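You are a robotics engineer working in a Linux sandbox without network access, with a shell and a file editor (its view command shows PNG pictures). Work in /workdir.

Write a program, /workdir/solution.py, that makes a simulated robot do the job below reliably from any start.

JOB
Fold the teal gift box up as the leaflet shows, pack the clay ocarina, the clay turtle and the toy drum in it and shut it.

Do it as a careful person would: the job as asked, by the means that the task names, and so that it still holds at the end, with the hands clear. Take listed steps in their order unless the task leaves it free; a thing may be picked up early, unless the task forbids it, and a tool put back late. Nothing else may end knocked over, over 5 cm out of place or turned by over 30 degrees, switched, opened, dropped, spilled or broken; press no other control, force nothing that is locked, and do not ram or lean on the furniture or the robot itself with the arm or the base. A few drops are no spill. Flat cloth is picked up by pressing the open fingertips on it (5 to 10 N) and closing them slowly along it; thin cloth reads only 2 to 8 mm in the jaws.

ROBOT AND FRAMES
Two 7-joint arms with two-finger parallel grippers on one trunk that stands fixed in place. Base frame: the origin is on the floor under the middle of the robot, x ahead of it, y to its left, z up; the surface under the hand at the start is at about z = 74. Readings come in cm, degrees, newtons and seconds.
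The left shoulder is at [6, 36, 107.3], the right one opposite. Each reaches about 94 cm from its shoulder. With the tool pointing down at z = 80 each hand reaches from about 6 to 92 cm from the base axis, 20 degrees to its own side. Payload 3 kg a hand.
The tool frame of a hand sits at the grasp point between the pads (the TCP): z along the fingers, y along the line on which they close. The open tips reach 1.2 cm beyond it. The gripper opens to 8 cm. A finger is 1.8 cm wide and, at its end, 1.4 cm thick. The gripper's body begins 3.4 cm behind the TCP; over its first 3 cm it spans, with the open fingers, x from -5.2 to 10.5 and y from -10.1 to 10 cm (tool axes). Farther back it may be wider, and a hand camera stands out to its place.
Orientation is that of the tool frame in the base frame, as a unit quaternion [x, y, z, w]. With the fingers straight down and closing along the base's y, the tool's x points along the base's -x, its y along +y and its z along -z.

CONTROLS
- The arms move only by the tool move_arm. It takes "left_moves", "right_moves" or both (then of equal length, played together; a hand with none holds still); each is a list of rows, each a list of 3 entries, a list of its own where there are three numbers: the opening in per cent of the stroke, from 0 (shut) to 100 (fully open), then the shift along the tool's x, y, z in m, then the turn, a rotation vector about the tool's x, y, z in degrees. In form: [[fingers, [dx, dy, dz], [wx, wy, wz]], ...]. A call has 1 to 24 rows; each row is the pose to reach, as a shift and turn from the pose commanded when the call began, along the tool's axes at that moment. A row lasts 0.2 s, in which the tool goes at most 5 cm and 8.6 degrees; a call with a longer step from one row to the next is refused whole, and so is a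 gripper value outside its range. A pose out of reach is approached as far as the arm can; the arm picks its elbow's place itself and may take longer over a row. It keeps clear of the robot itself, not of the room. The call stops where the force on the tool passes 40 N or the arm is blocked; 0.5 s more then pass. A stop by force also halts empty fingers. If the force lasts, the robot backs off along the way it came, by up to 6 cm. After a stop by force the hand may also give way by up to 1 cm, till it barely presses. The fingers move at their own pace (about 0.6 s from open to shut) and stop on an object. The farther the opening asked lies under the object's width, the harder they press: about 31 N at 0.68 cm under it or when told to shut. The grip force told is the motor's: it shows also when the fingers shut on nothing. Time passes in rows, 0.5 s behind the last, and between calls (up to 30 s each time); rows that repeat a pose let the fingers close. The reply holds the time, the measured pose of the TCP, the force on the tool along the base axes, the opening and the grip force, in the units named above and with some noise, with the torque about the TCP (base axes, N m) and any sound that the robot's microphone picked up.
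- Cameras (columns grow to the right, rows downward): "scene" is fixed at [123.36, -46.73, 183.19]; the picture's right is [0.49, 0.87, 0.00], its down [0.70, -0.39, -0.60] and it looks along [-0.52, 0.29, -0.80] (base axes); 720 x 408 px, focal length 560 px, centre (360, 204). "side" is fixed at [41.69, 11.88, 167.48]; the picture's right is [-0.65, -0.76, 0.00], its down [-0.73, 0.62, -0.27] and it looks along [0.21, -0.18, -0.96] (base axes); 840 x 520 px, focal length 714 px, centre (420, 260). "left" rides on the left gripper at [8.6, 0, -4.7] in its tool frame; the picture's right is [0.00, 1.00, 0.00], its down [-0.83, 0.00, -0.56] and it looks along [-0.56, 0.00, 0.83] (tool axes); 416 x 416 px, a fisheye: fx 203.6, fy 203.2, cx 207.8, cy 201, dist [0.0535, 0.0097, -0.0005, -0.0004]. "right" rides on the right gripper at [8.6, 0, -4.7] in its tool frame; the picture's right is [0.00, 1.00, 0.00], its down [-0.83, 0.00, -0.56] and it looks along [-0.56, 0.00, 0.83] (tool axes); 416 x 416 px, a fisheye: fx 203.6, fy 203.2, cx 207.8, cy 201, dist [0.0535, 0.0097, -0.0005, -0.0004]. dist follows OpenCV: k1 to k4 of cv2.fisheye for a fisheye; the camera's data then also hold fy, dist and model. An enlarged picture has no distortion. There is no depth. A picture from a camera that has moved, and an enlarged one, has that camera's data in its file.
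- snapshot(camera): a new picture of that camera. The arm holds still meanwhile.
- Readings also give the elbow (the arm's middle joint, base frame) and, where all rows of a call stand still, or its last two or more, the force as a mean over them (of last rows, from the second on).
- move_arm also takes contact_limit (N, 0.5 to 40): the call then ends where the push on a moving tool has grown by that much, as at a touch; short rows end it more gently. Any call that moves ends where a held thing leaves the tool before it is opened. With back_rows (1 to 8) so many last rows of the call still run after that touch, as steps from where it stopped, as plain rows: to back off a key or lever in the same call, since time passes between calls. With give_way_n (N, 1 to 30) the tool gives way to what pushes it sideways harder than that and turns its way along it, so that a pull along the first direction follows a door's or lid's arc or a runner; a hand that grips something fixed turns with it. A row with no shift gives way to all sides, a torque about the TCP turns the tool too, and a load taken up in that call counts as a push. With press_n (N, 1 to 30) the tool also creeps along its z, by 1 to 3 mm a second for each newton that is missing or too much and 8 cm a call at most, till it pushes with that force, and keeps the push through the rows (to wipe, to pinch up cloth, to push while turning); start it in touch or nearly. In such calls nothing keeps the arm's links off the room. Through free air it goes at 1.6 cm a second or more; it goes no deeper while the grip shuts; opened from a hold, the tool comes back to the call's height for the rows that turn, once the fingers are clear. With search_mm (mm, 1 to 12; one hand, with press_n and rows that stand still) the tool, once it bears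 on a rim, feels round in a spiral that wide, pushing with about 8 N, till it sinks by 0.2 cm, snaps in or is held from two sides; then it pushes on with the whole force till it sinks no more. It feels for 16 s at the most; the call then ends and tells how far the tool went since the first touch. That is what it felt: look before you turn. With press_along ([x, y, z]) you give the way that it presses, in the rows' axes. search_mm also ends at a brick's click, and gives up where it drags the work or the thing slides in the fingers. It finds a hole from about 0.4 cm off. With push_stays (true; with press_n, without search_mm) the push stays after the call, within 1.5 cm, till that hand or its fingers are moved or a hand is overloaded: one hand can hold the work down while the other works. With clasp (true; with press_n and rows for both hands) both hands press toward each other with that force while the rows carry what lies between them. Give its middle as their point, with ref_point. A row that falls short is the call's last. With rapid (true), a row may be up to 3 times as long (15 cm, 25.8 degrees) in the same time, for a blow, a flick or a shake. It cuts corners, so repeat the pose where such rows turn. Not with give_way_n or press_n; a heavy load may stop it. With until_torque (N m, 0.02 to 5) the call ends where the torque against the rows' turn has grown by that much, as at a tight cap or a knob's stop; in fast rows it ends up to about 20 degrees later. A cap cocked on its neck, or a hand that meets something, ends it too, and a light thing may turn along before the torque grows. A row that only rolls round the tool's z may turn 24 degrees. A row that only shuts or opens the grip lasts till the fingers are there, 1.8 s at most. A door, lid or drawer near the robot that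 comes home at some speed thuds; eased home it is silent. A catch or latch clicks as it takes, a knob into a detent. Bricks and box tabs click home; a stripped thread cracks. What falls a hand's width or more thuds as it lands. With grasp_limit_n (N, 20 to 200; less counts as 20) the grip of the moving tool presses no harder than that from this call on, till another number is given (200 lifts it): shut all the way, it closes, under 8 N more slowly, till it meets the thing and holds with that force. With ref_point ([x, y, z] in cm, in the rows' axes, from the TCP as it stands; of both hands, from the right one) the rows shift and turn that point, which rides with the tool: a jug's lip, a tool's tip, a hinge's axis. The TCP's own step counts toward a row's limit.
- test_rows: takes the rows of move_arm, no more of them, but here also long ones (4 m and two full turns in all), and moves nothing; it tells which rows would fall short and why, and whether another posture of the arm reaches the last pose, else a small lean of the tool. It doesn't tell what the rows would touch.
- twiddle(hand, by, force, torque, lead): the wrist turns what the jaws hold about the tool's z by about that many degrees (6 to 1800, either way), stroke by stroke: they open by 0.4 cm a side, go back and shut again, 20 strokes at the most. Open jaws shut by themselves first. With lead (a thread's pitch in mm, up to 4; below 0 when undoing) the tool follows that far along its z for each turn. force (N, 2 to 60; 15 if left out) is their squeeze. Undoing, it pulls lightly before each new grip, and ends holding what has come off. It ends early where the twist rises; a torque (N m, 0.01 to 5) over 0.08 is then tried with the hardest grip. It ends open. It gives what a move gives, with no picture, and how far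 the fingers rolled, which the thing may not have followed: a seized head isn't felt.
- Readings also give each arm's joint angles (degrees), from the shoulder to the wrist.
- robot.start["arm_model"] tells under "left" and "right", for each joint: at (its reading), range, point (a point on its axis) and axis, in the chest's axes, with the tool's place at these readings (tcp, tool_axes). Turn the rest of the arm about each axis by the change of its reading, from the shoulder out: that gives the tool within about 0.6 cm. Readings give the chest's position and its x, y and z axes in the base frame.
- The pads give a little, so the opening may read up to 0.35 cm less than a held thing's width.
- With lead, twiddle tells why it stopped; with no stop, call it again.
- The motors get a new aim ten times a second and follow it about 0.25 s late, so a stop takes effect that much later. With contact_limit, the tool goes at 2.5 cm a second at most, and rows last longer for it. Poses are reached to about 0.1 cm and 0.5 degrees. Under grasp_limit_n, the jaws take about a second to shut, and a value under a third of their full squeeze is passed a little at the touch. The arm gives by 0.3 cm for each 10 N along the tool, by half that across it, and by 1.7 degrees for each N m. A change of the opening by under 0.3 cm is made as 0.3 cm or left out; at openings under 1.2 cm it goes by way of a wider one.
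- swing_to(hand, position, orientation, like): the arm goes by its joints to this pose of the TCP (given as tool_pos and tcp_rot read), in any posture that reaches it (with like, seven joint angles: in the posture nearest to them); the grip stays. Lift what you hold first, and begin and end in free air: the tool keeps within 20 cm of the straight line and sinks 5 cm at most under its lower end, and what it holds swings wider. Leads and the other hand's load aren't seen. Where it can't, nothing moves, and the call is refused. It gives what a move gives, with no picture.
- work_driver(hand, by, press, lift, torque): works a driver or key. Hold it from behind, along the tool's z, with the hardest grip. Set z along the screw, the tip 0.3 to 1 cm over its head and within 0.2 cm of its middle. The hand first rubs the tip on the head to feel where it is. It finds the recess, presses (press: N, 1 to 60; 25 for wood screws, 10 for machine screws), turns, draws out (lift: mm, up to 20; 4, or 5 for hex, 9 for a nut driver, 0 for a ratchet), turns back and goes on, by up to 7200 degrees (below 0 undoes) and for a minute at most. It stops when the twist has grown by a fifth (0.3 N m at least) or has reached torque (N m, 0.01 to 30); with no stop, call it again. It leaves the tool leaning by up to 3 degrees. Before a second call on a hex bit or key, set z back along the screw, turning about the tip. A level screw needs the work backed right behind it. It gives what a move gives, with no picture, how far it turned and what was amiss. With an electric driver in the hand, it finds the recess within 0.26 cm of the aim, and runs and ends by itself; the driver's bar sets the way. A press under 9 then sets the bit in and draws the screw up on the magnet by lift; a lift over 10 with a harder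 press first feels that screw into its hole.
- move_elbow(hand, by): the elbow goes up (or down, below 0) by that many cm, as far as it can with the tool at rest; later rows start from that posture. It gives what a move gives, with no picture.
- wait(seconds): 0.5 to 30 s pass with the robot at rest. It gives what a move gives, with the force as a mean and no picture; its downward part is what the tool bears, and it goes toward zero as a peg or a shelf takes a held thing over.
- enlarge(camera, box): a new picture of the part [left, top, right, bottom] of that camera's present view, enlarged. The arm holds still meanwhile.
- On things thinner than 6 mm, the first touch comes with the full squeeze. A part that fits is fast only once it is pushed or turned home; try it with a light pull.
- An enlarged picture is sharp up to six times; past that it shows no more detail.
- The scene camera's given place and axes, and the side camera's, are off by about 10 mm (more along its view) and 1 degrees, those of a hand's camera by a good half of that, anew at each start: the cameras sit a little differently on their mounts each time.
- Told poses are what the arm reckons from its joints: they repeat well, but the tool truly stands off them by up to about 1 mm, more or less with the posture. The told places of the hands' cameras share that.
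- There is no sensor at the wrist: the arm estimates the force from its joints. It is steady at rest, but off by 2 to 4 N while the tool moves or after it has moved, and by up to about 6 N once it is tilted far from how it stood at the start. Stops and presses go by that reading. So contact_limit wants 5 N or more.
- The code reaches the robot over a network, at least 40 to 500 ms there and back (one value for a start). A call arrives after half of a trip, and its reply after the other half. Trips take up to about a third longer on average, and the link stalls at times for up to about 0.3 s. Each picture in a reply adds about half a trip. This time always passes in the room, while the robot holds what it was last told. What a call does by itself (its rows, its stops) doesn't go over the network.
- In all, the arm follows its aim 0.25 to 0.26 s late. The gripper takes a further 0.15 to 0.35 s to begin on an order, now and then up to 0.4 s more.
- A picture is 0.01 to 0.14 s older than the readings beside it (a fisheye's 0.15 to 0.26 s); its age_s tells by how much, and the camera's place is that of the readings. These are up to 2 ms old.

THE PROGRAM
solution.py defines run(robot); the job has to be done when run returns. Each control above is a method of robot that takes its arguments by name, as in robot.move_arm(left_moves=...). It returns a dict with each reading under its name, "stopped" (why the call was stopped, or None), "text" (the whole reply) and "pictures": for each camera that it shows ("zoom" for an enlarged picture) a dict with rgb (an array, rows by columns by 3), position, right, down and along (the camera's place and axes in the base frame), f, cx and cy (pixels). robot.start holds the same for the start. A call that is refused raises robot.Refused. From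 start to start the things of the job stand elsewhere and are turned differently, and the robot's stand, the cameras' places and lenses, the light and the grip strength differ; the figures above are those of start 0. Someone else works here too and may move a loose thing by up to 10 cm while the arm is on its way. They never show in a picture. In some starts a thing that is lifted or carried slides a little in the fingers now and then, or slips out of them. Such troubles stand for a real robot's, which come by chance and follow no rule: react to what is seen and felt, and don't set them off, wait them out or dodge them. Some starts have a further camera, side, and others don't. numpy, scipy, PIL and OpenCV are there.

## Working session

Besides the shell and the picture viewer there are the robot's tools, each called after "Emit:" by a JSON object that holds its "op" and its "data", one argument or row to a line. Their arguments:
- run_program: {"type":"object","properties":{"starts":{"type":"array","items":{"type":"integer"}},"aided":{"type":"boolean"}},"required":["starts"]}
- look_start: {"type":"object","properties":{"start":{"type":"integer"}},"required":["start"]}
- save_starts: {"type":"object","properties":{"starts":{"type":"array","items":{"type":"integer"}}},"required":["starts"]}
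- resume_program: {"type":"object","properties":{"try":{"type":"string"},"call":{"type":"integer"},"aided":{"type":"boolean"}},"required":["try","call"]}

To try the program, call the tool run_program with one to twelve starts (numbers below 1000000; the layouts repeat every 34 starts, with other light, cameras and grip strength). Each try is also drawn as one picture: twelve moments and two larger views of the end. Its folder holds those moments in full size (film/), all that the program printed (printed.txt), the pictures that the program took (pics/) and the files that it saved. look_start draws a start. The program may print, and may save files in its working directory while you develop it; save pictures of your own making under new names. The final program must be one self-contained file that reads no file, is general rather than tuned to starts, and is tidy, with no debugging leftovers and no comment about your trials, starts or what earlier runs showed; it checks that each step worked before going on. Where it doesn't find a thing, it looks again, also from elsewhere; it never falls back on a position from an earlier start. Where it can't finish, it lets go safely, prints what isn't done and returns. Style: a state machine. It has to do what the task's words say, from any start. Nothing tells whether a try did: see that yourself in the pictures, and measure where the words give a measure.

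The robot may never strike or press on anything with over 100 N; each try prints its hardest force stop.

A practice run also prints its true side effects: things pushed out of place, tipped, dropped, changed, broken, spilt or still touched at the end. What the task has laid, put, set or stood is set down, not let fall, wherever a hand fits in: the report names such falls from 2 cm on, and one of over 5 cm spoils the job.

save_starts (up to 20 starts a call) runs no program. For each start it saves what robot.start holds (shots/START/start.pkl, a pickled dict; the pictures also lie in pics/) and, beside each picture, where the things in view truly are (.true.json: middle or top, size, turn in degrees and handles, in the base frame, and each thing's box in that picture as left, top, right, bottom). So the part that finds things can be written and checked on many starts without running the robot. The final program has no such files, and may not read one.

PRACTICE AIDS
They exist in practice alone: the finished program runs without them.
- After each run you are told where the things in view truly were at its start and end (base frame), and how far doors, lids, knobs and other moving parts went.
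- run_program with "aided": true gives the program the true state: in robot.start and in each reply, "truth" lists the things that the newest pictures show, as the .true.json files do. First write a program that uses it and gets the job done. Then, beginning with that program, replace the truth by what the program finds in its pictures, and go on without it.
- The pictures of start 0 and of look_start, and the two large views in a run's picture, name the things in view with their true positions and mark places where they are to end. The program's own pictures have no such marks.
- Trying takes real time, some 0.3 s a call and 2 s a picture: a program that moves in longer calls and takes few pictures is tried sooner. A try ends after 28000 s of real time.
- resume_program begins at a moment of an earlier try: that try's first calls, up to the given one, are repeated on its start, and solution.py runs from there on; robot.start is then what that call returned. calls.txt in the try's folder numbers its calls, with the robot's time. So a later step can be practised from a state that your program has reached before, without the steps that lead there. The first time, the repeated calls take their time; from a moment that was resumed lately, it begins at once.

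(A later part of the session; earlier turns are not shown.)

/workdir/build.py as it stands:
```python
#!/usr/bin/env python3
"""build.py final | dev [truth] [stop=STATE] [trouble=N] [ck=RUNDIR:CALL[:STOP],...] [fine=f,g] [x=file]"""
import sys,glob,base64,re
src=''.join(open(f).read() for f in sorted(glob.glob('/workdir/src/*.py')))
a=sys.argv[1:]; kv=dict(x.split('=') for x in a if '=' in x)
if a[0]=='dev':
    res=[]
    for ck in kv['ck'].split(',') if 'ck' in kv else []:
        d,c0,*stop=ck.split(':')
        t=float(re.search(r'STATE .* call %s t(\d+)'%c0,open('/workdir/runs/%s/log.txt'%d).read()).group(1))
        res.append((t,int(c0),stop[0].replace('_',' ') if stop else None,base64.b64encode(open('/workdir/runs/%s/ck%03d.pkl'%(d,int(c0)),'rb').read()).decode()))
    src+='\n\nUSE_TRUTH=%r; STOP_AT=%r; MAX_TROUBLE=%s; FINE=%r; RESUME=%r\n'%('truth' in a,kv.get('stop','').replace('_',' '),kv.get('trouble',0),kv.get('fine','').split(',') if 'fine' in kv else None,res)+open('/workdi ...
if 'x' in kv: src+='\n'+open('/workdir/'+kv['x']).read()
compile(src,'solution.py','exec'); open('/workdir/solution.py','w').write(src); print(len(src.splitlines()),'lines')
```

```bash
cd /workdir && cat src/a_head.py src/b_arms.py src/c_box.py; cat dev/hook.py
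```

```text
"""Fold the teal gift box, pack three toys in it and shut it.

Lengths are in cm, angles in degrees. Box work is described in the box's own frame:
U across the box toward the robot's left, Y from the front wall toward the lid, Z up from the table.
"""
import re
from collections import Counter, namedtuple
from contextlib import suppress
from functools import partial

import cv2
import numpy as np
from scipy.ndimage import binary_fill_holes, map_coordinates
from scipy.spatial.transform import Rotation

HANDS = ('left', 'right')
SIDE = {'left': 1, 'right': -1}
OTHER = {'left': 'right', 'right': 'left'}
TABLE = 74.0
LEAFLET_LEAN = 0.5      # the leaflet leans away to the left by at least this much for each cm of height


def vec(*values):
    return np.array(values, float)


def sind(angle):
    return np.sin(np.radians(angle))


def cosd(angle):
    return np.cos(np.radians(angle))


def unit(angle):
    return vec(cosd(angle), sind(angle))


def lack(have, want):
    return max(0.0, want - have)


def steps(start, end, size):
    """Values from just after start up to end, at most size apart."""
    return np.linspace(start, end, int(np.ceil(abs(end - start) / size - 1e-6)) + 1)[1:]


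class Failed(Exception):
    """A step did not go as planned; the state machine looks again and decides."""


# ---------------------------------------------------------------- arms

TIP = 1.25              # fingertips beyond the TCP
FINGER = 1.25           # from a finger's pad to its back
HALF_WIDTH = 0.9        # half a finger's width
GRASP_LEVEL = 0.45      # fingertips over the floor when they take a toy
WRIST = 21.0            # wrist above the TCP, along the tool
REACH, FULL_REACH = 69.6, 71.7      # from the shoulder to the forearm's end: with ease, and at the most
ELBOW_ROOM = 28.5       # nearer to the trunk than this, two hands get in each other's way
FOREARM_ROOM = 13.5     # from the middle of the forearm's end to anything beside it
SHOULDER = {'left': vec(6, 36, 107.3), 'right': vec(6, -36, 107.3)}
MID_HEADING = {'left': 95.0, 'right': 230.0}    # middle of each wrist's travel
ELBOWS_UP = {'left': 15.0, 'right': 22.0}       # third joint, for elbows that stand up and only a little out
ELBOWS_OUT = {'left': 45.0, 'right': 42.0}      # the same, for forearms that keep apart close to the trunk
ELBOW_IN = {'left': -26.0}                      # the same, for an elbow that keeps off the leaflet's top
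DOWN = np.diag([1.0, -1.0, -1.0])

Pose = namedtuple('Pose', 'place axes opening')


def attitude(head, lean, roll):
    """Upright axes turned to a heading, leaned toward it and rolled toward its left."""
    return Rotation.from_euler('ZXY', [head, -roll, lean], degrees=True).as_matrix()


def hand_angles(hand, axes):
    """Heading (within the wrist's travel), lean and roll of a tool orientation."""
    head, roll, lean = Rotation.from_matrix(axes @ DOWN).as_euler('ZXY', degrees=True)
    return vec((head - MID_HEADING[hand] + 180) % 360 + MID_HEADING[hand] - 180, lean, -roll)


def twist(hand, pose):
    """How far the last joint stands from the middle of its travel in that pose, with the elbow up."""
    x, y, _ = pose.place - WRIST * pose.axes[:, 2] - SHOULDER[hand]
    return abs(hand_angles(hand, pose.axes)[0] - np.degrees(np.arctan2(y, x)) - 180 + 45 * SIDE[hand])


def forearm_end(hand, pose):
    """The forearm ends beside the wrist, toward the shoulder."""
    along = pose.axes[:, 2]
    wrist = pose.place - WRIST * along
    toward = np.cross(np.cross(along, SHOULDER[hand] - wrist), along)
    return wrist + 8.8 * toward / np.linalg.norm(toward)


def stretch(hand, pose):
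    """Distance from the shoulder to the forearm's end in that pose."""
    return np.linalg.norm(forearm_end(hand, pose) - SHOULDER[hand])


def within_reach(hand, pose):
    """That pose, drawn toward the shoulder as far as need be."""
    toward = SHOULDER[hand] - pose.place
    return pose._replace(place=pose.place + lack(REACH, stretch(hand, pose)) * toward / np.linalg.norm(toward))


def safe_drop(z):
    """How far the TCP may sink in one row from that height, so that a thing in its way is not struck hard."""
    return max(0.85, (z - TABLE - 8) / 2)


class Frame:
    """A frame on the table. With mirror set its first axis is flipped."""

    def __init__(self, x, y, yaw=0.0, mirror=False, z=TABLE):
        self.origin, self.mirror = vec(x, y, z), mirror
        self.axes = attitude(yaw, 0, 0) @ np.diag([-1.0 if mirror else 1.0, 1.0, 1.0])

    def world(self, points):
        return self.origin + np.asarray(points, float) @ self.axes.T

    def local(self, points):
        return (np.asarray(points, float) - self.origin) @ self.axes

    def pose(self, point, head, lean=0.0, roll=0.0, opening=0.0, ahead=0.0, aside=0.0):
        """The pose that puts one spot of the fingertips' plane at point.

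        The camera side of the hand faces head. The spot lies ahead (toward head) and aside
        (toward head + 90) of the middle between the tips.
        """
        turn = self.axes @ attitude(head, lean, roll)
        x, z = turn[:, 0], -turn[:, 2]
        return Pose(self.world(point) - turn @ vec(ahead, aside, -TIP), np.c_[x, np.cross(z, x), z], opening)


class Arms:
    """Moves the hands through poses given in the base frame and keeps the latest readings."""

    def __init__(self, robot):
        self.robot = robot
        self.reply = robot.start
        self.aim = {hand: self.measured(hand) for hand in HANDS}
        self.stale = set()      # hands whose aim was last taken from a reading under load
        self.clicks = 0
        self.upset = False

    def measured(self, hand):
        axes = Rotation.from_quat(self.reply[hand + '_tcp_rot']).as_matrix()
        return Pose(vec(*self.reply[hand + '_tool_pos']), axes, min(8.0, self.opening(hand)))

    def opening(self, hand):
        return self.reply[hand + '_opening']

    def grips(self, hand):
        return self.opening(hand) > self.aim[hand].opening + 0.1 and self.reply[hand + '_grasp_force'] > 5

    def holds_toy(self, hand):
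        return self.grips(hand) and self.aim[hand].opening == 0 and self.opening(hand) > 2.5

    def force(self, hand):
        return vec(*self.reply[hand + '_contact_force'])

    def tips(self, hand):
        pose = self.measured(hand)
        return pose.place + TIP * pose.axes[:, 2]

    def shifted(self, hand, shift, opening=None):
        aim = self.aim[hand]
        return Pose(aim.place + shift, aim.axes, aim.opening if opening is None else opening)

    def raised(self, hand, by, opening=None):
        return self.shifted(hand, vec(0, 0, by), opening)

    def between(self, hand, start, end):
        return self._rows({hand: [end]}, 2, 15, {hand: start})[hand]

    def _rows(self, ways, step, turn, starts):
        """Cuts the ways into short rows, the same number for each hand."""
        rows = {hand: [] for hand in ways}
        last = dict(starts)
        for index in range(len(next(iter(ways.values())))):
            legs = {}
            for hand, way in ways.items():
                legs[hand] = [np.r_[pose.place, hand_angles(hand, pose.axes), pose.opening]
                              for pose in (last[hand], way[index])]
                last[hand] = way[index]
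            count = 1
            for a, b in legs.values():
                dh, dl, dr = np.abs(b - a)[3:6]
                angle = np.sqrt(dh ** 2 + dl ** 2 + dr ** 2 + 2 * dh * dl * sind(max(abs(a[5]), abs(b[5]))))
                count = max(count, int(np.ceil(max(np.linalg.norm((b - a)[:3]) / step, angle / turn) - 1e-6)))
            share = 0.0
            while share < 1 - 1e-6:
                share = min(1.0, share + 1 / count,
                            *[share + safe_drop(a[2] + (b[2] - a[2]) * share) / (a[2] - b[2])
                              for a, b in legs.values() if b[2] < a[2]])
                for hand, (a, b) in legs.items():
                    v = a + (b - a) * share
                    rows[hand].append(Pose(v[:3], attitude(*v[3:6]) @ DOWN, v[6]))
        return rows

    def _send(self, rows, leeway, options):
        """One call of move_arm; the aims follow what the robot then holds."""
        moves = {}
        for hand, poses in rows.items():
            place, axes, _ = self.aim[hand]
            moves[hand + '_moves'] = [
                [float(np.clip(pose.opening * 12.5, 0, 100)), ((pose.place - place) @ axes / 100).tolist(),
                 np.degrees(Rotation.from_matrix(axes.T @ pose.axes).as_rotvec()).tolist()] for pose in poses]
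        self.reply = self.robot.move_arm(**moves, **options)
        self.clicks += sum(line.count('click') for line in self.reply['text'].splitlines() if line.startswith('heard'))
        stop = self.reply['stopped'] or ''
        let_slip = re.search(r'row (\d+).*left the tool', stop)
        gentle = 'press_n' in options or 'as much' in stop or let_slip
        trouble = stop if stop and not gentle else None
        for hand, poses in rows.items():
            goal, now = poses[-1], self.measured(hand)
            short = hand + ' hand out of reach' in self.reply['text']
            off = np.linalg.norm(goal.place - now.place)
            turned = np.degrees(Rotation.from_matrix(goal.axes.T @ now.axes).magnitude())
            if stop or gentle or short:
                self.aim[hand] = Pose(now.place, goal.axes if gentle and turned < 1.7 else now.axes, goal.opening)
                self.stale.add(hand)
                if short and not stop and off > leeway:
                    trouble = 'the %s hand fell short of its pose' % hand
                continue
            free = np.linalg.norm(goal.place - self.aim[hand].place) > 1 and np.linalg.norm(self.force(hand)) < 4.5
            if free and (hand in self.stale or off > 0.25 or turned > 0.9):
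                goal = Pose(now.place, now.axes if turned > 0.9 else goal.axes, goal.opening)
                self.stale.discard(hand)
            self.aim[hand] = goal
        if trouble:
            raise Failed(trouble)
        if let_slip:    # card slides out of the fingers in many a step; a lost toy shows in their opening
            rest = {hand: poses[int(let_slip.group(1)):] for hand, poses in rows.items()}
            return any(rest.values()) and self.move(rest, 4.9, 8.5, leeway, **options)
        return bool(stop)

    def move(self, ways, step=4.5, turn=8.0, leeway=0.7, **options):
        """Plays equally long lists of poses together; they may fall short by leeway. Tells whether a touch ended that."""
        rows = self._rows(ways, step, turn, self.aim)
        if len(next(iter(rows.values()))) <= 24:
            return self._send(rows, leeway, options)
        if self._send({hand: poses[:24] for hand, poses in rows.items()}, leeway, options):
            return True
        return self.move({hand: poses[24:] for hand, poses in rows.items()}, 4.9, 8.5, leeway, **options)

    def swing(self, hand, pose, like):
        self.reply = self.robot.swing_to(hand=hand, position=pose.place.tolist(), like=list(like),
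                                         orientation=Rotation.from_matrix(pose.axes).as_quat().tolist())
        self.aim[hand] = self.measured(hand)._replace(opening=self.aim[hand].opening)

    def set_elbows(self, rolls):
        """Brings the elbows, which wander, to that posture, where there is a way. The hands have to be in free air."""
        for hand, roll in rolls.items():
            angles = vec(*self.reply[hand + '_joint angles'])
            off = angles[2] - roll
            if abs(off) > 12:
                angles[[0, 2, 4]] += off, -off, -angles[4]
                with suppress(self.robot.Refused):
                    self.swing(hand, self.aim[hand], angles.tolist())

    def make_room(self, hand):
        """Close to the trunk, lowers an elbow that stands outward: that takes its forearm away from the other one."""
        _, pitch, roll, *_ = self.reply[hand + '_joint angles']
        if self.aim[hand].place[0] < 52 and pitch * sind(roll) > 2:
            self.reply = self.robot.move_elbow(hand=hand, by=-2.5)
            self.stale.add(hand)

    def unwind(self):
        """Swings an arm whose wrist has turned over up and back into the posture of the start."""
        for hand in HANDS:
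            angles = self.reply[hand + '_joint angles']
            if abs(angles[4]) > 120 or angles[5] < -15:
                (x, y, _), axes, opening = self.aim[hand]
                upright = attitude(hand_angles(hand, axes)[0], 0, 0) @ DOWN
                high = Pose(vec(np.clip(x, 45, 65), y + 6 * SIDE[hand], TABLE + 34), upright, opening)
                self.swing(hand, high, self.robot.start[hand + '_joint angles'])

    def go(self, hand, *poses, **options):
        return self.move({hand: poses}, **options)

    def touch(self, hand, goal, step=0.3):
        """Goes toward goal till the hand meets something."""
        return self.go(hand, goal, step=step, contact_limit=5)

    def press(self, hand, force, way=None, stay=False):
        """Presses straight down with that force, on the spot or along a way."""
        aim = self.aim[hand]
        self.go(hand, *way or [aim] * 4, press_n=force, push_stays=stay, press_along=(-aim.axes[2]).tolist())

    def grip(self, hand, pose, force):
        """Shuts the fingers in that pose and tells the width of what they hold."""
        self.go(hand, *[pose._replace(opening=0.0)] * 3, grasp_limit_n=force)
        return self.opening(hand)


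# ---------------------------------------------------------------- the card

SKIN = 0.15             # half the card's thickness
SIDE_AT, END_AT = 7.65, 7.16    # creases round the base, from its middle
WALL = 5.11             # height of the walls
INNER_EDGE = 17.72      # free edge of the inner wall in the flat blank
LID = 13.3
FLAP_AT, FLAP = 25.57, 4.3
WING_AT, WING = 7.19, 4.28

Panel = namedtuple('Panel', 'parent way at outline')


def whole(*half):
    """An outline that is symmetric about the box's middle line."""
    return [*half, *[(-u, y) for u, y in reversed(half)]]


def cut_blank():
    """The panels of the flat blank. Each hangs on its parent by a crease at that distance that way."""
    panels = {
        'base': Panel(None, 0, 0, whole((SIDE_AT, -END_AT), (SIDE_AT, END_AT))),
        'front wall': Panel('base', 270, END_AT, whole((7.8, -END_AT), (7.8, -12.27))),
        'wall top': Panel('front wall', 270, 12.27, whole((7.35, -12.27), (7.35, -12.95))),
        'inner wall': Panel('wall top', 270, 12.95, whole((7.35, -12.95), (7.02, -INNER_EDGE), (6.05, -INNER_EDGE),
                                                          (5.65, -18.02), (2.7, -18.02), (2.35, -INNER_EDGE))),
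        'back wall': Panel('base', 90, END_AT, whole((7.8, END_AT), (7.8, 12.27))),
        'lid': Panel('back wall', 90, 12.27, whole((WING_AT, 12.27), (WING_AT, FLAP_AT))),
        'flap': Panel('lid', 90, FLAP_AT, whole((6.72, FLAP_AT), (5.52, 29.89))),
    }
    wing = vec((WING_AT, 13), (8.3, 13.25), (9.45, 14.3), (10.6, 15.9), (11.47, 17.65), (11.47, 23.15), (WING_AT, 25))
    side = vec((SIDE_AT, -6.82), (12.75, -6.82), (12.75, 6.82), (SIDE_AT, 6.82))
    ear = vec((7.95, 6.82), (12.55, 6.82), (12.55, 10.7), (11.6, 12.65), (7.95, 12.7))
    for hand, s in SIDE.items():
        panels[hand + ' wing'] = Panel('lid', 90 - 90 * s, WING_AT, wing * (s, 1))
        panels[hand + ' side'] = Panel('base', 90 - 90 * s, SIDE_AT, side * (s, 1))
        panels[hand + ' back ear'] = Panel(hand + ' side', 90, 6.82, ear * (s, 1))
        panels[hand + ' front ear'] = Panel(hand + ' side', 270, 6.82, ear * (s, -1))
    return panels


PANELS = cut_blank()
CREASES = [name for name in PANELS if name != 'base']


def rim(outline, spacing):
    """Points along an outline, and the outward direction at each."""
    corners = vec(*outline)
    sense = np.sign(cv2.contourArea(corners.astype(np.float32), True))
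    points, outward = [], []
    for a, b in zip(corners, np.roll(corners, -1, 0)):
        length = np.linalg.norm(b - a)
        count = int(np.ceil(length / spacing))
        points += [a + (b - a) * (k + 0.5) / count for k in range(count)]
        outward += [vec(b[1] - a[1], a[0] - b[0]) * sense / length] * count
    return vec(*points), vec(*outward)


RIMS = {name: rim(panel.outline, 0.6) for name, panel in PANELS.items()}


class Box(Frame):
    """Where the box stands and how far each crease is folded."""

    def __init__(self, x, y, yaw, folds=None):
        super().__init__(x, y, yaw, mirror=sind(yaw) < 0)
        self.stand = vec(x, y, yaw)
        self.folds = {**dict.fromkeys(CREASES, 0.0), **(folds or {})}
        self.placed = {'base': (self.axes, self.world((0, 0, SKIN)))}
        for name in CREASES:
            parent, way, at, _ = PANELS[name]
            out, up, angle = vec(*unit(way), 0), vec(0, 0, 1), self.folds[name]
            turn = (np.eye(3) + (cosd(angle) - 1) * (np.outer(out, out) + np.outer(up, up))
                    + sind(angle) * (np.outer(up, out) - np.outer(out, up)))
            axes, origin = self.placed[parent]
            self.placed[name] = axes @ turn, origin + axes @ (out - turn @ out) * at

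    def refolded(self, folds):
        return Box(*self.stand, {**self.folds, **folds})

    def lid_slope(self):
        return self.folds['back wall'] + self.folds['lid']

    def face(self, name, points, eye=None):
        """Points of the flat blank where that panel has them now: on the face turned to the eye, if given."""
        axes, origin = self.placed[name]
        lift = 0.0 if eye is None else SKIN * np.sign((eye - origin) @ axes[:, 2])
        return origin + np.asarray(points, float) @ axes[:, :2].T + lift * axes[:, 2]

    def edges(self):
        return np.vstack([self.face(name, RIMS[name][0]) for name in PANELS])




# ======== development hook (not part of the final program)
import pickle, base64, traceback, time
np.set_printoptions(precision=2, suppress=True, linewidth=200)
LOG=open('log.txt','w',buffering=1)
_print=print
def log(*a): LOG.write(' '.join(str(x) for x in a)+'\n')
def print(*a): log('##',*a); _print(*a)
SHORT={n:''.join(w[0] for w in n.split()) for n in CREASES}; SHORT.update({'lid':'l','flap':'f'})
class Spy:
    def __init__(s,robot):
        s.r=robot; s.start=robot.start; s.Refused=robot.Refused; s.T={}; s.fresh=set(); s.n=0; s.job=None; s.take(robot.start); s.time=robot.start.get('time_s',0)
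    def take(s,r):
        for t in r.get('truth',[]): s.T[t['name']]=t; s.fresh.add(t['name'])
        s.time=r.get('time_s',getattr(s,'time',0)); return r
    def folds(s,only=None):
        b=s.T.get('teal gift box'); out={}
        if not b: return out
        for n,t in s.T.items():
            if 'now' in t and n.startswith('teal gift box ') and (only is None or n in only):
                k=n[14:].replace('lid wing','wing').replace('lid flap','flap')
                if b['yaw']>0: k=k.replace('left','L').replace('right','left').replace('L','right')
                out[k]=t['now']
        return out
    def enlarge(s,**k): s.n+=1; return s.take(s.r.enlarge(**k))
    def swing_to(s,**k):
        s.n+=1; a=s.job.arms.reply[k['hand']+'_joint angles']; r=s.take(s.r.swing_to(**k)); log('  %d t%.0f swing'%(s.n,s.time),k['hand'],a,r[k['hand']+'_joint angles'],r['stopped'] or ''); return r
    def move_elbow(s,**k):
        s.n+=1; a=s.job.arms.reply[k['hand']+'_joint angles']; r=s.take(s.r.move_elbow(**k)); log('  %d t%.0f swing'%(s.n,s.time),k['hand'],'elbow',a,r[k['hand']+'_joint angles'],r['stopped'] or '','SHORT'*('out of reach' in r['text'])); return r
    def test_rows(s,**k): s.n+=1; return s.r.test_rows(**k)
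    def wait(s,**k): s.n+=1; return s.take(s.r.wait(**k))
    def move_arm(s,**k):
        s.n+=1; before=s.folds(); r=s.take(s.r.move_arm(**k)); j=s.job; o=''
        who=[f.name for f in traceback.extract_stack()[:-1] if f.name not in ('go','move','_send','run','<module>','state','<genexpr>')][-2:]
        for h in HANDS:
            if h+'_moves' in k or np.linalg.norm(r[h+'_contact_force'])>30:
                F=j.box or Frame(0,0); R=Rotation.from_quat(r[h+'_tcp_rot']).as_matrix()
                o+=' %s(%.2f %.2f %.2f|%.0f %.0f %.0f|%.1f)'%(h[0].upper(),*F.local(vec(*r[h+'_tool_pos'])+TIP*R[:,2]),*vec(*r[h+'_contact_force'])@F.axes,r[h+'_opening'])
        b=s.T.get('teal gift box')
        if b and j.box:
            p=j.box.local(b['centre'])
            if abs(p[:2]).max()>0.25 or b.get('tilt'): o+=' box %.1f %.1f t%s'%(*p[:2],b.get('tilt'))
        for n in ('leaflet',*KINDS):
            c=s.T.get(n,{}).get('centre'); l=s.__dict__.setdefault('at',{}).setdefault(n,c) or c; s.at[n]=l
            if c and np.hypot(c[0]-l[0],c[1]-l[1])>(0.15 if n=='leaflet' else 0.6): o+=' MOVED %s %.1f %.1f'%(n.split()[-1],c[0]-l[0],c[1]-l[1]); s.at[n]=c
        o+=' '+' '.join('%s=%.0f'%(SHORT[n],a) for n,a in s.folds().items() if abs(a-before.get(n,0))>2)
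        ex=[l for l in r['text'].split('\n') if l.strip() and not l.startswith(('time_s','left_','right_','chest','left joints','right joints','stops so far'))]
        o+=' q %s %s'%(r['left_joint angles'],r['right_joint angles'])
        ex=[l[:150] for l in ex if 'as much' not in l and 'press_n' not in k or l.startswith('heard')]
        if r['stopped'] and ('blocked' in r['stopped'] or 'passed its' in r['stopped']): log('FULL',repr(r['text']))
        log('  %d t%.0f'%(s.n,s.time),'/'.join(who)+('*' if r['stopped'] else ''),o,*ex)
        return r
def run(robot):
    spy=Spy(robot); job=Job(spy); spy.job=job; state0='survey'; looks=[]
    stop_at=STOP_AT; globals()['JOB']=job
    if RESUME and spy.time>5:
        _,spy.n,stop,data=min(RESUME,key=lambda r:abs(r[0]-spy.time)); stop_at=stop or STOP_AT
        st=pickle.loads(base64.b64decode(data)); state0=st['state']; job.mounts=st['mounts']; job.loose=st['loose']; job.box=Box(*st['stand'],st['folds'])
        job.toys={n:Toy(*t) for n,t in st['toys'].items()}; job.desk=Desk.__new__(Desk); job.desk.__dict__.update(st['desk']); job.arms.clicks=st['clicks']; job.arms.upset=st.get('upset',False)
    view0=job.view
    def view(hand,part=WIDE):
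        r=spy.enlarge(camera=hand,box=part); p=r['pictures']['zoom']; v=View(hand,p,job.arms.measured(hand).axes); v.mount(job.mounts[hand])
        v.raw=dict(hand=hand,picture=p,axes=v.tool_axes,mount=job.mounts[hand],n=spy.n)
        if part!=WIDE or job.desk is None: pickle.dump(dict(v.raw,truth=dict(spy.T)),open('view%03d.pkl'%spy.n,'wb'))
        return v
    job.view=view
    match0=job.match
    def match(views):
        t=time.process_time(); b=match0(views); tb=spy.T.get('teal gift box'); tf=spy.folds()
        pickle.dump(dict(views=[v.raw for v in views],stand=job.box.stand,folds=job.box.folds,expected=job.expected,loose=job.loose,truth=dict(spy.T),true_folds=tf),open('look%03d.pkl'%spy.n,'wb'))
        o='LOOK %d (%.1f %.1f %.1f) mis %.3f cpu %.1f'%(spy.n,*b.stand,misfit(views,b),time.process_time()-t)
        if tb: o+=' err %.2f %.2f %.1f'%(*b.local(tb['centre'])[:2],(b.stand[2]-tb['yaw']+180)%360-180)
        log(o,' '.join('%s=%.0f%s'%(SHORT[n],b.folds[n],'/%.0f'%tf[n] if n in tf else '') for n in job.loose))
        if USE_TRUTH and tb:
            good=np.abs(b.local(tb['centre'])[:2]).max()<0.35 and abs((b.stand[2]-tb['yaw']+180)%360-180)<1.3
            return Box(*(b.stand if good else (*tb['centre'][:2],tb['yaw'])),{**b.folds,**tf})
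        return b
    job.match=match
    misfit0=misfit
    def misfit1(views,b):
        m=misfit0(views,b)
        if traceback.extract_stack()[-2].name=='shut': log('AJAR? %.0f %.3f'%(b.lid_slope(),m)); cv2.imwrite('ajar%03d.png'%spy.n,views[0].rgb[:,:,::-1].astype(np.uint8))
        return m
    globals()['misfit']=misfit1
    send0=job.arms._send
    def send(rows,lw,o):
        r=send0(rows,lw,o)
        for h,p in rows.items():
            a=job.arms.aim[h]; off=np.linalg.norm(a.place-p[-1].place); t=np.degrees(Rotation.from_matrix(a.axes.T@p[-1].axes).magnitude())
            if not o and (off>0.25 or t>0.5): log('     resync',h,'%.2f %.1f'%(off,t))
        return r
    job.arms._send=send
    see0=job.see_toys
    def see(views):
        out=see0(views); log('TOYS',*['%s%s(%.1f %.1f)%s'%(n[-7:].split()[-1][:3],'' if n in out else '?',*job.box.local(t.place)[:2],'e%.1f'%np.linalg.norm(t.place[:2]-spy.T[n]['centre'][:2]) if n in spy.T else '') for n,t in job.toys.items()]); return out
    job.see_toys=see
    def wrap(name):
        fn=getattr(job,name.replace(' ','_'))
        def state():
            log('STATE',name,'call',spy.n,'t%.0f'%spy.time)
            if job.desk: pickle.dump(dict(state=name,mounts=job.mounts,loose=job.loose,stand=job.box.stand,folds=job.box.folds,toys={n:tuple(t) for n,t in job.toys.items()},desk=job.desk.__dict__,clicks=job.arms.clicks),open('ck%03d.pkl'%spy.n,'wb'))
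            nxt=fn()
            if name=='survey': log('DESK',job.desk.near,job.desk.right,job.box.stand,job.mounts,spy.T.get('teal gift box'))
            return 'done' if nxt==stop_at else nxt
        setattr(job,name.replace(' ','_'),state)
    for name in VISITS: wrap(name)
    if FINE:
        move0=job.arms.move
        def move(ways,step=4.5,turn=8.0,leeway=0.7,**o):
            if o or not any(f.name in FINE for f in traceback.extract_stack()[-3:]): return move0(ways,step,turn,leeway,**o)
            rows=job.arms._rows(ways,step,turn,job.arms.aim); n=len(next(iter(rows.values())))
            for i in range(0,n,3): job.arms._send({h:p[i:i+3] for h,p in rows.items()},leeway,o)
            return False
        job.arms.move=move
    if MAX_TROUBLE:
        go0=job.let_go; count=[0]
        def let_go():
            go0(); count[0]+=1
            if count[0]>=MAX_TROUBLE:
                try: job.look()
                except Failed: pass
                raise StopIteration
        job.let_go=let_go
    try: job.run(state0)
    except StopIteration: log('STOPPED')
    except Exception: log(traceback.format_exc()); raise
    log('END t%.0f'%spy.time,' '.join('%s=%.0f'%(SHORT[n],a) for n,a in spy.folds().items()))
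```

```bash
cd /workdir && ./build.py dev ck=126_start268:194 stop=back_wall
```

```text
1849 lines
```

Emit:
{"op": "resume_program", "data": {
  "try": "126_start268",
  "call": 194,
  "aided": true
}}

```text
start 268: the program ran to its end; ended at 534 s after 45 calls; force stops 0; side effects: none; picture: runs/132_start268/film.png
truly, at the start (base frame, cm): teal gift box middle [58.0, -14.1, 74.1], turned 62.0 degrees; clay ocarina middle [75.4, -2.7, 75.1], turned -58.0 degrees; teal gift box inside top [57.9, -14.1, 74.3], turned 62.0 degrees; clay turtle middle [61.0, 5.4, 75.1], turned -116.0 degrees; toy drum middle [52.5, 7.6, 75.1], turned 180.0 degrees; teal gift box left back ear middle [44.7, -18.7, 74.1], turned to 0.0 degrees (shut 90.0, open 0.0); teal gift box left side middle [53.2, -23.2, 74.1], turned to -0.0 degrees (shut 90.0, open 0.0); leaflet middle [62.3, 24.2, 87.3], turned -4.0 degrees; teal gift box left lid wing middle [36.7, -13.3, 74.1], turned to 0.0 degrees (shut 90.0, open 0.0); teal gift box back wall middle [49.4, -9.6, 74.1], turned to -0.0 degrees (shut 90.0, open 0.0); teal gift box left front ear middle [61.9, -27.7, 74.1], turned to -0.0 degrees (shut 90.0, open 0.0); teal gift box lid middle [41.3, -5.3, 74.1], turned to 0.0 degrees (shut 90.0, open 0.0); teal gift box front wall middle [66.6, -18.7, 74.1], turned to -0.0 degrees (shut 90.0, open 0.0); teal gift box wall top middle [69.2, -20.0, 74.1], turned to -0.0 degrees (shut 90.0, open 0.0); teal gift box right lid wing middle [45.2, 2.9, 74.1], turned to 0.0 degrees (shut 90.0, open 0.0); teal gift box right back ear middle [54.2, -0.6, 74.1], turned to 0.0 degrees (shut 90.0, open 0.0)
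truly, at the end (base frame, cm): teal gift box middle [56.4, -13.7, 74.2], turned 89.0 degrees; clay ocarina middle [75.4, -2.7, 75.1], turned -58.0 degrees; teal gift box inside top [56.2, -13.7, 74.3], turned 89.0 degrees; clay turtle middle [61.0, 5.4, 75.1], turned -116.0 degrees; toy drum middle [52.5, 7.6, 75.1], turned 180.0 degrees; teal gift box left back ear middle [49.2, -18.5, 76.7], turned to 84.2 degrees (shut 90.0, open 0.0); teal gift box right back ear middle [49.3, -8.9, 76.6], turned to 82.8 degrees (shut 90.0, open 0.0); teal gift box left side middle [56.3, -21.4, 76.7], turned to 89.3 degrees (shut 90.0, open 0.0); teal gift box right side middle [56.5, -6.1, 76.7], turned to 91.3 degrees (shut 90.0, open 0.0); teal gift box left lid wing middle [37.0, -22.6, 74.2], turned to 0.0 degrees (shut 90.0, open 0.0); teal gift box right lid wing middle [37.3, -4.4, 74.2], turned to 0.1 degrees (shut 90.0, open 0.0); teal gift box back wall middle [46.7, -13.6, 74.2], turned to -0.0 degrees (shut 90.0, open 0.0); teal gift box wall top middle [63.2, -13.8, 79.3], turned to 81.4 degrees (shut 90.0, open 0.0); teal gift box left front ear middle [63.2, -18.6, 76.7], turned to 89.6 degrees (shut 90.0, open 0.0); teal gift box right front ear middle [63.3, -9.2, 76.6], turned to 89.6 degrees (shut 90.0, open 0.0); teal gift box lid middle [37.5, -13.5, 74.1], turned to 0.0 degrees (shut 90.0, open 0.0)
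truly, parts that move: teal gift box left back ear turns from 90 (shut) to 0 (open) degrees: 0 at the start, 0 to 92.5 on the way, 84.2 at the end; teal gift box left side turns from 90 (shut) to 0 (open) degrees: -0 at the start, -0 to 89.7 on the way, 89.3 at the end; teal gift box left lid wing turns from 90 (shut) to 0 (open) degrees: 0 at the start, 0 to 0 on the way, 0 at the end; teal gift box back wall turns from 90 (shut) to 0 (open) degrees: -0 at the start, -1 to 1.6 on the way, -0 at the end; teal gift box left front ear turns from 90 (shut) to 0 (open) degrees: -0 at the start, -0 to 90 on the way, 89.6 at the end; teal gift box lid turns from 90 (shut) to 0 (open) degrees: 0 at the start, -0.2 to 0 on the way, 0 at the end; teal gift box front wall turns from 90 (shut) to 0 (open) degrees: -0 at the start, -0 to 90.5 on the way, 89.5 at the end; teal gift box wall top turns from 90 (shut) to 0 (open) degrees: -0 at the start, -0 to 81.4 on the way, 81.4 at the end
The box is folded, packed and shut.
```

```bash
cd /workdir && sed 's/ q \[.*\] \[[^]]*\]//' runs/132_start268/log.txt | cut -c1-220
```

```text
STATE inner wall call 194 t443
  195 t445 tuck_front/send  R(-2.91 -10.65 11.89|-0 -2 0|7.8) wt=48 fw=52
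  196 t450 hold_ears/send  L(-0.13 6.93 6.73|0 2 0|7.8) 
  197 t452 touch/send*  L(-0.23 6.87 5.48|-1 3 2|8.0) box 0.4 -0.0 t0 
  198 t457 press/send  L(-0.00 6.80 4.93|5 2 13|5.1) rbe=92 rs=89 ls=92 rfe=86 lfe=89
  199 t458 press/send  L(-0.00 6.83 4.92|4 3 16|5.1) box -0.3 -0.1 t0 
  200 t460 tuck_front/send  R(-3.00 -10.68 4.93|1 -2 -0|7.8) box -0.3 -0.1 t0 
  201 t464 tuck_front/send  R(-2.99 -5.41 5.21|0 -2 -1|4.8) box -0.3 -0.1 t2 rfe=89 fw=83
  202 t467 tuck_front/send  R(-3.05 -6.30 1.18|-0 2 1|4.2) box -0.3 -0.1 t0 iw=108 wt=44 fw=88
  203 t470 seat_tabs/send  R(-3.02 -6.80 1.25|2 0 0|1.7) box -0.3 -0.3 t1 rbe=88 iw=118 wt=51 fw=90
  204 t472 grip/send  R(-3.17 -6.91 1.29|-3 -4 -2|0.9) box -0.3 -0.1 t1 rbe=91 lbe=83 iw=120 wt=59
  205 t474 seat_tabs/send  R(-3.16 -6.92 1.24|-3 -2 -0|0.9) box -0.3 -0.1 t1 
  206 t475 touch/send*  R(-3.15 -6.94 1.16|-1 -2 1|0.9) box -0.3 -0.1 t0 
  207 t477 press/send  R(-3.15 -6.95 0.98|-4 5 19|0.9) box -0.3 -0.1 t0 iw=115 wt=65
  208 t480 press/send  R(-3.14 -6.98 0.94|-4 4 17|2.0) box -0.3 -0.1 t0 iw=107 wt=70
  209 t481 grip/send  R(-3.08 -6.90 0.95|-5 -3 5|0.9) box -0.3 -0.0 t0 iw=110
  210 t483 seat_tabs/send  R(-3.07 -6.90 0.95|-3 -4 5|0.9) box -0.3 -0.0 t0 
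  211 t484 touch/send*  R(-3.07 -6.90 0.97|1 0 -0|0.9) box -0.3 -0.0 t0 
  212 t486 press/send  R(-3.07 -6.92 0.93|-4 13 30|0.9) box -0.3 -0.0 t0 
  213 t488 press/send  R(-3.08 -6.99 0.90|-7 9 26|2.0) box -0.3 -0.0 t0 iw=105
  214 t489 grip/send  R(-3.04 -6.94 0.91|-4 4 17|0.9) box -0.3 -0.0 t0 
  215 t492 seat_tabs/send  R(-3.05 -6.93 0.93|2 2 3|0.9) box -0.3 -0.0 t0 
  216 t493 touch/send*  R(-3.05 -6.91 1.00|1 -2 2|0.9) box -0.3 -0.0 t0 
  217 t495 press/send  R(-3.06 -6.93 0.91|-4 6 29|0.9) box -0.3 -0.0 t0 
  218 t497 press/send  R(-3.04 -6.99 0.90|-5 4 26|2.0) box -0.3 -0.0 t0 iw=106
  219 t500 tuck_front/send  R(-2.83 -12.26 10.93|0 2 -0|4.6) box -0.3 -0.0 t0 wt=71
     resync right 1.12 0.0
  220 t501 tuck_front/send  L(-0.07 6.92 7.14|1 3 -0|5.0) box -0.3 -0.0 t0 rbe=84
     resync left 0.79 0.0
  221 t503 rise/send  L(2.17 6.94 16.03|2 3 -1|5.0) R(-4.99 -12.32 19.66|-0 -1 -1|4.6) box -0.3 -0.0 t0 
  222 t506 views_from/send  L(15.06 11.27 28.03|1 2 0|7.8) R(-15.04 11.37 27.84|2 -1 1|8.0) box -0.3 -0.0 t0 
  223 t507 swing left [40.3, -2.6, 0.5, 127.6, 0.3, 54.6, -50.7] [40.4, -2.5, 0.6, 127.6, 0.3, 54.6, -50.5] 
LOOK 225 (56.1 -13.8 89.1) mis 0.028 cpu 0.3 err 0.07 0.03 0.1 ls=93/92 rs=90/90 fw=91/90 wt=33/71 iw=72/108 lbe=113/83 rbe=114/84
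TOYS oca(11.4 -19.1)e0.1 tur(19.6 -4.7)e0.3 dru(21.2 4.1)e0.2
STATE inner wall call 225 t507
STATE tabs call 225 t507
  226 t511 reseat_tabs/send  R(-3.10 -6.94 5.88|1 1 1|4.2) 
  227 t514 reseat_tabs/send  R(-3.07 -6.95 1.19|-2 1 2|4.2) 
  228 t517 seat_tabs/send  R(-3.07 -6.92 1.09|-1 1 2|1.8) 
  229 t519 grip/send  R(-3.06 -6.92 1.10|-1 1 2|0.9) 
  230 t521 seat_tabs/send  R(-3.06 -6.91 1.10|-1 1 2|0.9) 
  231 t522 touch/send*  R(-3.06 -6.91 1.09|-1 1 2|0.9) 
  232 t524 press/send  R(-3.07 -7.09 0.83|-1 6 21|0.9) iw=100 wt=81 heard: click, click
  233 t526 press/send  R(-3.06 -7.20 0.81|1 3 17|2.0) box 0.1 -0.3 t1 
  234 t529 reseat_tabs/send  R(-3.01 -6.56 11.17|1 -0 -1|4.2) box 0.1 -0.3 t0 
     resync right 0.88 0.0
  235 t530 rise/send  L(15.99 11.24 30.01|1 2 -0|7.8) R(-4.23 -6.45 15.91|0 -0 -1|4.2) box 0.1 -0.3 t0 
  236 t533 views_from/send  L(15.01 9.77 28.01|0 2 2|7.8) R(-14.98 9.84 27.94|1 -0 0|8.0) box 0.1 -0.3 t0 
  237 t534 swing left [39.8, -0.1, 0.5, 124.7, 0.3, 55.3, -50.6] [39.8, -0.2, 0.5, 124.7, 0.3, 55.3, -50.6] 
LOOK 239 (56.4 -13.8 89.4) mis 0.031 cpu 0.3 err 0.11 0.00 0.4 ls=93/91 rs=89/89 fw=90/90 wt=32/81 iw=76/98 lbe=115/83 rbe=116/84
TOYS oca(11.3 -19.0)e0.1 tur(19.6 -4.5)e0.4 dru(21.2 4.2)e0.2
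STATE tabs call 239 t534
## The box is folded, packed and shut.
END t534 rbe=84 lbe=83 rs=89 ls=91 rw=0 lw=0 bw=-0 l=0 rfe=90 iw=98 lfe=90 wt=81 fw=90
```

```bash
cd /workdir && ./build.py final && cp solution.py dev/final_v5.py && awk 'length>125' solution.py | wc -l && python3 -m pyflakes solution.py 2>&1 | head
```

```text
1718 lines
0
python3.13: No module named pyflakes
```

Emit:
{"op": "run_program", "data": {
  "starts": [272,273,274,275,276,277,278,279,280,281,282,283]
}}

```text
start 272: the program ran to its end; ended at 898 s after 386 calls; force stops 1, the hardest at 40 N; side effects: none; picture: runs/133_start272/film.png
truly, at the start (base frame, cm): teal gift box middle [58.2, -15.0, 74.1], turned -91.0 degrees; clay ocarina middle [72.7, 8.8, 75.1], turned -10.0 degrees; teal gift box inside top [58.4, -15.0, 74.3], turned -91.0 degrees; clay turtle middle [60.0, 6.8, 75.1], turned 84.0 degrees; toy drum middle [53.0, 8.3, 75.1], turned 108.0 degrees; leaflet middle [56.7, 23.9, 87.3], turned 1.0 degrees; teal gift box right front ear middle [48.3, -25.0, 74.1], turned to -0.0 degrees (shut 90.0, open 0.0); teal gift box right side middle [58.0, -25.2, 74.1], turned to -0.0 degrees (shut 90.0, open 0.0); teal gift box front wall middle [48.5, -14.8, 74.1], turned to -0.0 degrees (shut 90.0, open 0.0); teal gift box wall top middle [45.6, -14.7, 74.1], turned to -0.0 degrees (shut 90.0, open 0.0); teal gift box inner wall middle [42.8, -14.7, 74.1], turned to 0.0 degrees (shut 90.0, open 0.0); teal gift box right back ear middle [67.7, -25.4, 74.1], turned to 0.0 degrees (shut 90.0, open 0.0); teal gift box left front ear middle [48.7, -4.6, 74.1], turned to -0.0 degrees (shut 90.0, open 0.0); teal gift box back wall middle [68.0,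 -15.3, 74.1], turned to -0.0 degrees (shut 90.0, open 0.0); teal gift box left side middle [58.5, -4.8, 74.1], turned to -0.0 degrees (shut 90.0, open 0.0); teal gift box left back ear middle [68.2, -5.1, 74.1], turned to 0.0 degrees (shut 90.0, open 0.0)
truly, at the end (base frame, cm): teal gift box middle [56.6, -7.6, 74.1], turned 90.0 degrees; clay ocarina middle [54.8, -4.4, 75.4], turned 122.0 degrees; teal gift box inside top [56.5, -7.6, 74.3], turned 90.0 degrees; clay turtle middle [55.1, -9.4, 75.4], turned 61.0 degrees; toy drum middle [59.9, -6.8, 75.4], turned 33.0 degrees; leaflet middle [56.7, 23.9, 87.3], turned 1.0 degrees; teal gift box right lid wing middle [56.2, -0.5, 77.0], turned to 92.4 degrees (shut 90.0, open 0.0); teal gift box right side middle [56.6, 0.1, 76.7], turned to 90.0 degrees (shut 90.0, open 0.0); teal gift box left lid wing middle [56.1, -14.7, 77.0], turned to 91.5 degrees (shut 90.0, open 0.0); teal gift box left side middle [56.6, -15.2, 76.7], turned to 91.4 degrees (shut 90.0, open 0.0); teal gift box lid middle [55.9, -7.6, 78.9], turned to 95.1 degrees (shut 90.0, open 0.0); teal gift box right back ear middle [49.8, -2.8, 76.7], turned to 89.5 degrees (shut 90.0, open 0.0); teal gift box wall top middle [63.5, -7.6, 79.3], turned to 85.5 degrees (shut 90.0, open 0.0); teal gift box right front ear middle [63.5, -2.9, 76.7], turned to 89.6 degrees (shut 90.0, open 0.0); teal gift box left back ear middle [49.8, -12.3, 76.6], turned to 89.5 degrees (shut 90.0, open 0.0); teal gift box left front ear middle [63.5, -12.3, 76.6], turned to 89.6 degrees (shut 90.0, open 0.0)
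truly, parts that move: teal gift box right front ear turns from 90 (shut) to 0 (open) degrees: -0 at the start, -52.7 to 164.2 on the way, 89.6 at the end; teal gift box right side turns from 90 (shut) to 0 (open) degrees: -0 at the start, -0 to 154 on the way, 90 at the end; teal gift box front wall turns from 90 (shut) to 0 (open) degrees: -0 at the start, -0 to 90.5 on the way, 89.5 at the end; teal gift box wall top turns from 90 (shut) to 0 (open) degrees: -0 at the start, -0 to 94.3 on the way, 85.5 at the end; teal gift box inner wall turns from 90 (shut) to 0 (open) degrees: 0 at the start, -4.5 to 110.7 on the way, 93.6 at the end; teal gift box right back ear turns from 90 (shut) to 0 (open) degrees: 0 at the start, -52.7 to 164.7 on the way, 89.5 at the end; teal gift box left front ear turns from 90 (shut) to 0 (open) degrees: -0 at the start, -49.8 to 163.9 on the way, 89.6 at the end; teal gift box back wall turns from 90 (shut) to 0 (open) degrees: -0 at the start, -0.2 to 90.5 on the way, 87.7 at the end
Trouble with inner wall: the right hand slipped off the ears
Trouble with wings: stopped in row 11 (right hand): the force on the tool passed its limit at 40 N (the readings are from after the stop); the commanded pose is now the measured one
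The box is folded, packed and shut.

start 273: the program ran to its end; ended at 907 s after 381 calls; force stops 0; side effects: none; picture: runs/133_start273/film.png
truly, at the start (base frame, cm): teal gift box middle [67.4, -13.9, 74.1], turned 68.0 degrees; clay ocarina middle [76.5, 2.9, 75.1], turned -22.0 degrees; teal gift box inside top [67.3, -13.8, 74.3], turned 68.0 degrees; clay turtle middle [64.3, 7.5, 75.1], turned 23.0 degrees; toy drum middle [52.4, 9.5, 75.1], turned 103.0 degrees; leaflet middle [60.0, 24.4, 87.3], turned -2.0 degrees; teal gift box left side middle [63.7, -23.4, 74.1], turned to -0.0 degrees (shut 90.0, open 0.0); teal gift box left back ear middle [54.7, -19.8, 74.1], turned to 0.0 degrees (shut 90.0, open 0.0); teal gift box left front ear middle [72.7, -27.0, 74.1], turned to -0.0 degrees (shut 90.0, open 0.0); teal gift box left lid wing middle [46.2, -15.3, 74.1], turned to 0.0 degrees (shut 90.0, open 0.0); teal gift box right lid wing middle [52.9, 1.7, 74.1], turned to 0.0 degrees (shut 90.0, open 0.0); teal gift box back wall middle [58.4, -10.3, 74.1], turned to -0.0 degrees (shut 90.0, open 0.0); teal gift box right back ear middle [62.2, -0.9, 74.1], turned to 0.0 degrees (shut 90.0, open 0.0); teal gift box front wall middle [76.5, -17.5, 74.1], turned to -0.0 degrees (shut 90.0, open 0.0); teal gift box wall top middle [79.2, -18.6, 74.1], turned to -0.0 degrees (shut 90.0, open 0.0); teal gift box inner wall middle [81.8, -19.6, 74.1], turned to 0.0 degrees (shut 90.0, open 0.0)
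truly, at the end (base frame, cm): teal gift box middle [58.5, -4.3, 74.1], turned 89.0 degrees; clay ocarina middle [57.1, -7.5, 75.4], turned -91.0 degrees; teal gift box inside top [58.3, -4.3, 74.3], turned 89.0 degrees; clay turtle middle [56.9, -1.8, 75.4], turned -115.0 degrees; toy drum middle [61.6, -4.4, 75.4], turned 5.0 degrees; leaflet middle [60.0, 24.4, 87.3], turned -2.0 degrees; teal gift box right lid wing middle [58.1, 2.9, 77.0], turned to 92.7 degrees (shut 90.0, open 0.0); teal gift box left lid wing middle [57.9, -11.4, 77.0], turned to 92.3 degrees (shut 90.0, open 0.0); teal gift box right side middle [58.6, 3.4, 76.7], turned to 89.7 degrees (shut 90.0, open 0.0); teal gift box left side middle [58.4, -11.9, 76.7], turned to 90.7 degrees (shut 90.0, open 0.0); teal gift box lid middle [57.8, -4.3, 79.0], turned to 94.7 degrees (shut 90.0, open 0.0); teal gift box right back ear middle [51.7, 0.7, 76.7], turned to 89.6 degrees (shut 90.0, open 0.0); teal gift box wall top middle [65.4, -4.4, 79.3], turned to 88.3 degrees (shut 90.0, open 0.0); teal gift box left back ear middle [51.6, -8.9, 76.7], turned to 89.5 degrees (shut 90.0, open 0.0); teal gift box left front ear middle [65.3, -9.1, 76.7], turned to 89.6 degrees (shut 90.0, open 0.0); teal gift box right front ear middle [65.4, 0.4, 76.7], turned to 89.6 degrees (shut 90.0, open 0.0)
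truly, parts that move: teal gift box left side turns from 90 (shut) to 0 (open) degrees: -0 at the start, -0 to 152.5 on the way, 90.7 at the end; teal gift box left back ear turns from 90 (shut) to 0 (open) degrees: 0 at the start, -47.4 to 165.5 on the way, 89.5 at the end; teal gift box left front ear turns from 90 (shut) to 0 (open) degrees: -0 at the start, -47.5 to 163.3 on the way, 89.6 at the end; teal gift box left lid wing turns from 90 (shut) to 0 (open) degrees: 0 at the start, 0 to 171.2 on the way, 92.3 at the end; teal gift box right lid wing turns from 90 (shut) to 0 (open) degrees: 0 at the start, 0 to 171.2 on the way, 92.7 at the end; teal gift box back wall turns from 90 (shut) to 0 (open) degrees: -0 at the start, -0.7 to 90.5 on the way, 86.6 at the end; teal gift box right back ear turns from 90 (shut) to 0 (open) degrees: 0 at the start, -42.6 to 162.8 on the way, 89.6 at the end; teal gift box front wall turns from 90 (shut) to 0 (open) degrees: -0 at the start, -0 to 90.5 on the way, 89.4 at the end
The box is folded, packed and shut.

start 274: the program ran to its end; ended at 869 s after 392 calls; force stops 0; side effects: none; picture: runs/133_start274/film.png
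truly, at the start (base frame, cm): teal gift box middle [59.5, -3.9, 74.1], turned 91.0 degrees; clay ocarina middle [64.4, 14.5, 75.1], turned -19.0 degrees; teal gift box inside top [59.3, -3.9, 74.3], turned 91.0 degrees; clay turtle middle [65.9, 21.5, 75.1], turned 170.0 degrees; toy drum middle [43.8, 14.4, 75.1], turned 152.0 degrees; leaflet middle [59.8, 38.0, 87.3], turned 5.0 degrees; teal gift box left back ear middle [50.0, -14.4, 74.1], turned to 0.0 degrees (shut 90.0, open 0.0); teal gift box left side middle [59.7, -14.1, 74.1], turned to -0.0 degrees (shut 90.0, open 0.0); teal gift box back wall middle [49.7, -4.2, 74.1], turned to -0.0 degrees (shut 90.0, open 0.0); teal gift box left lid wing middle [40.5, -13.5, 74.1], turned to 0.0 degrees (shut 90.0, open 0.0); teal gift box left front ear middle [69.5, -13.9, 74.1], turned to -0.0 degrees (shut 90.0, open 0.0); teal gift box lid middle [40.5, -4.4, 74.1], turned to 0.0 degrees (shut 90.0, open 0.0); teal gift box front wall middle [69.2, -3.7, 74.1], turned to -0.0 degrees (shut 90.0, open 0.0); teal gift box right back ear middle [49.5, 6.0, 74.1], turned to 0.0 degrees (shut 90.0, open 0.0); teal gift box right side middle [59.2, 6.3, 74.1], turned to -0.0 degrees (shut 90.0, open 0.0); teal gift box wall top middle [72.1, -3.6, 74.1], turned to -0.0 degrees (shut 90.0, open 0.0)
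truly, at the end (base frame, cm): teal gift box middle [58.8, -3.2, 74.1], turned 91.0 degrees; clay ocarina middle [57.1, -6.6, 75.4], turned -58.0 degrees; teal gift box inside top [58.6, -3.2, 74.3], turned 91.0 degrees; clay turtle middle [56.9, 0.2, 75.4], turned 112.0 degrees; toy drum middle [61.9, -3.3, 75.4], turned -126.0 degrees; teal gift box right lid wing middle [58.3, 3.9, 77.0], turned to 92.1 degrees (shut 90.0, open 0.0); teal gift box left lid wing middle [58.4, -10.3, 77.0], turned to 91.9 degrees (shut 90.0, open 0.0); teal gift box right side middle [58.7, 4.4, 76.7], turned to 91.2 degrees (shut 90.0, open 0.0); teal gift box left side middle [58.9, -10.9, 76.7], turned to 89.8 degrees (shut 90.0, open 0.0); teal gift box lid middle [58.1, -3.2, 78.9], turned to 95.1 degrees (shut 90.0, open 0.0); teal gift box wall top middle [65.7, -3.1, 79.3], turned to 84.0 degrees (shut 90.0, open 0.0); teal gift box left back ear middle [52.0, -8.1, 76.7], turned to 89.5 degrees (shut 90.0, open 0.0); teal gift box right back ear middle [51.9, 1.5, 76.6], turned to 89.5 degrees (shut 90.0, open 0.0); teal gift box left front ear middle [65.7, -7.9, 76.7], turned to 89.6 degrees (shut 90.0, open 0.0); teal gift box right front ear middle [65.6, 1.5, 76.6], turned to 89.6 degrees (shut 90.0, open 0.0); teal gift box inner wall middle [65.3, -3.1, 76.8], turned to 95.2 degrees (shut 90.0, open 0.0)
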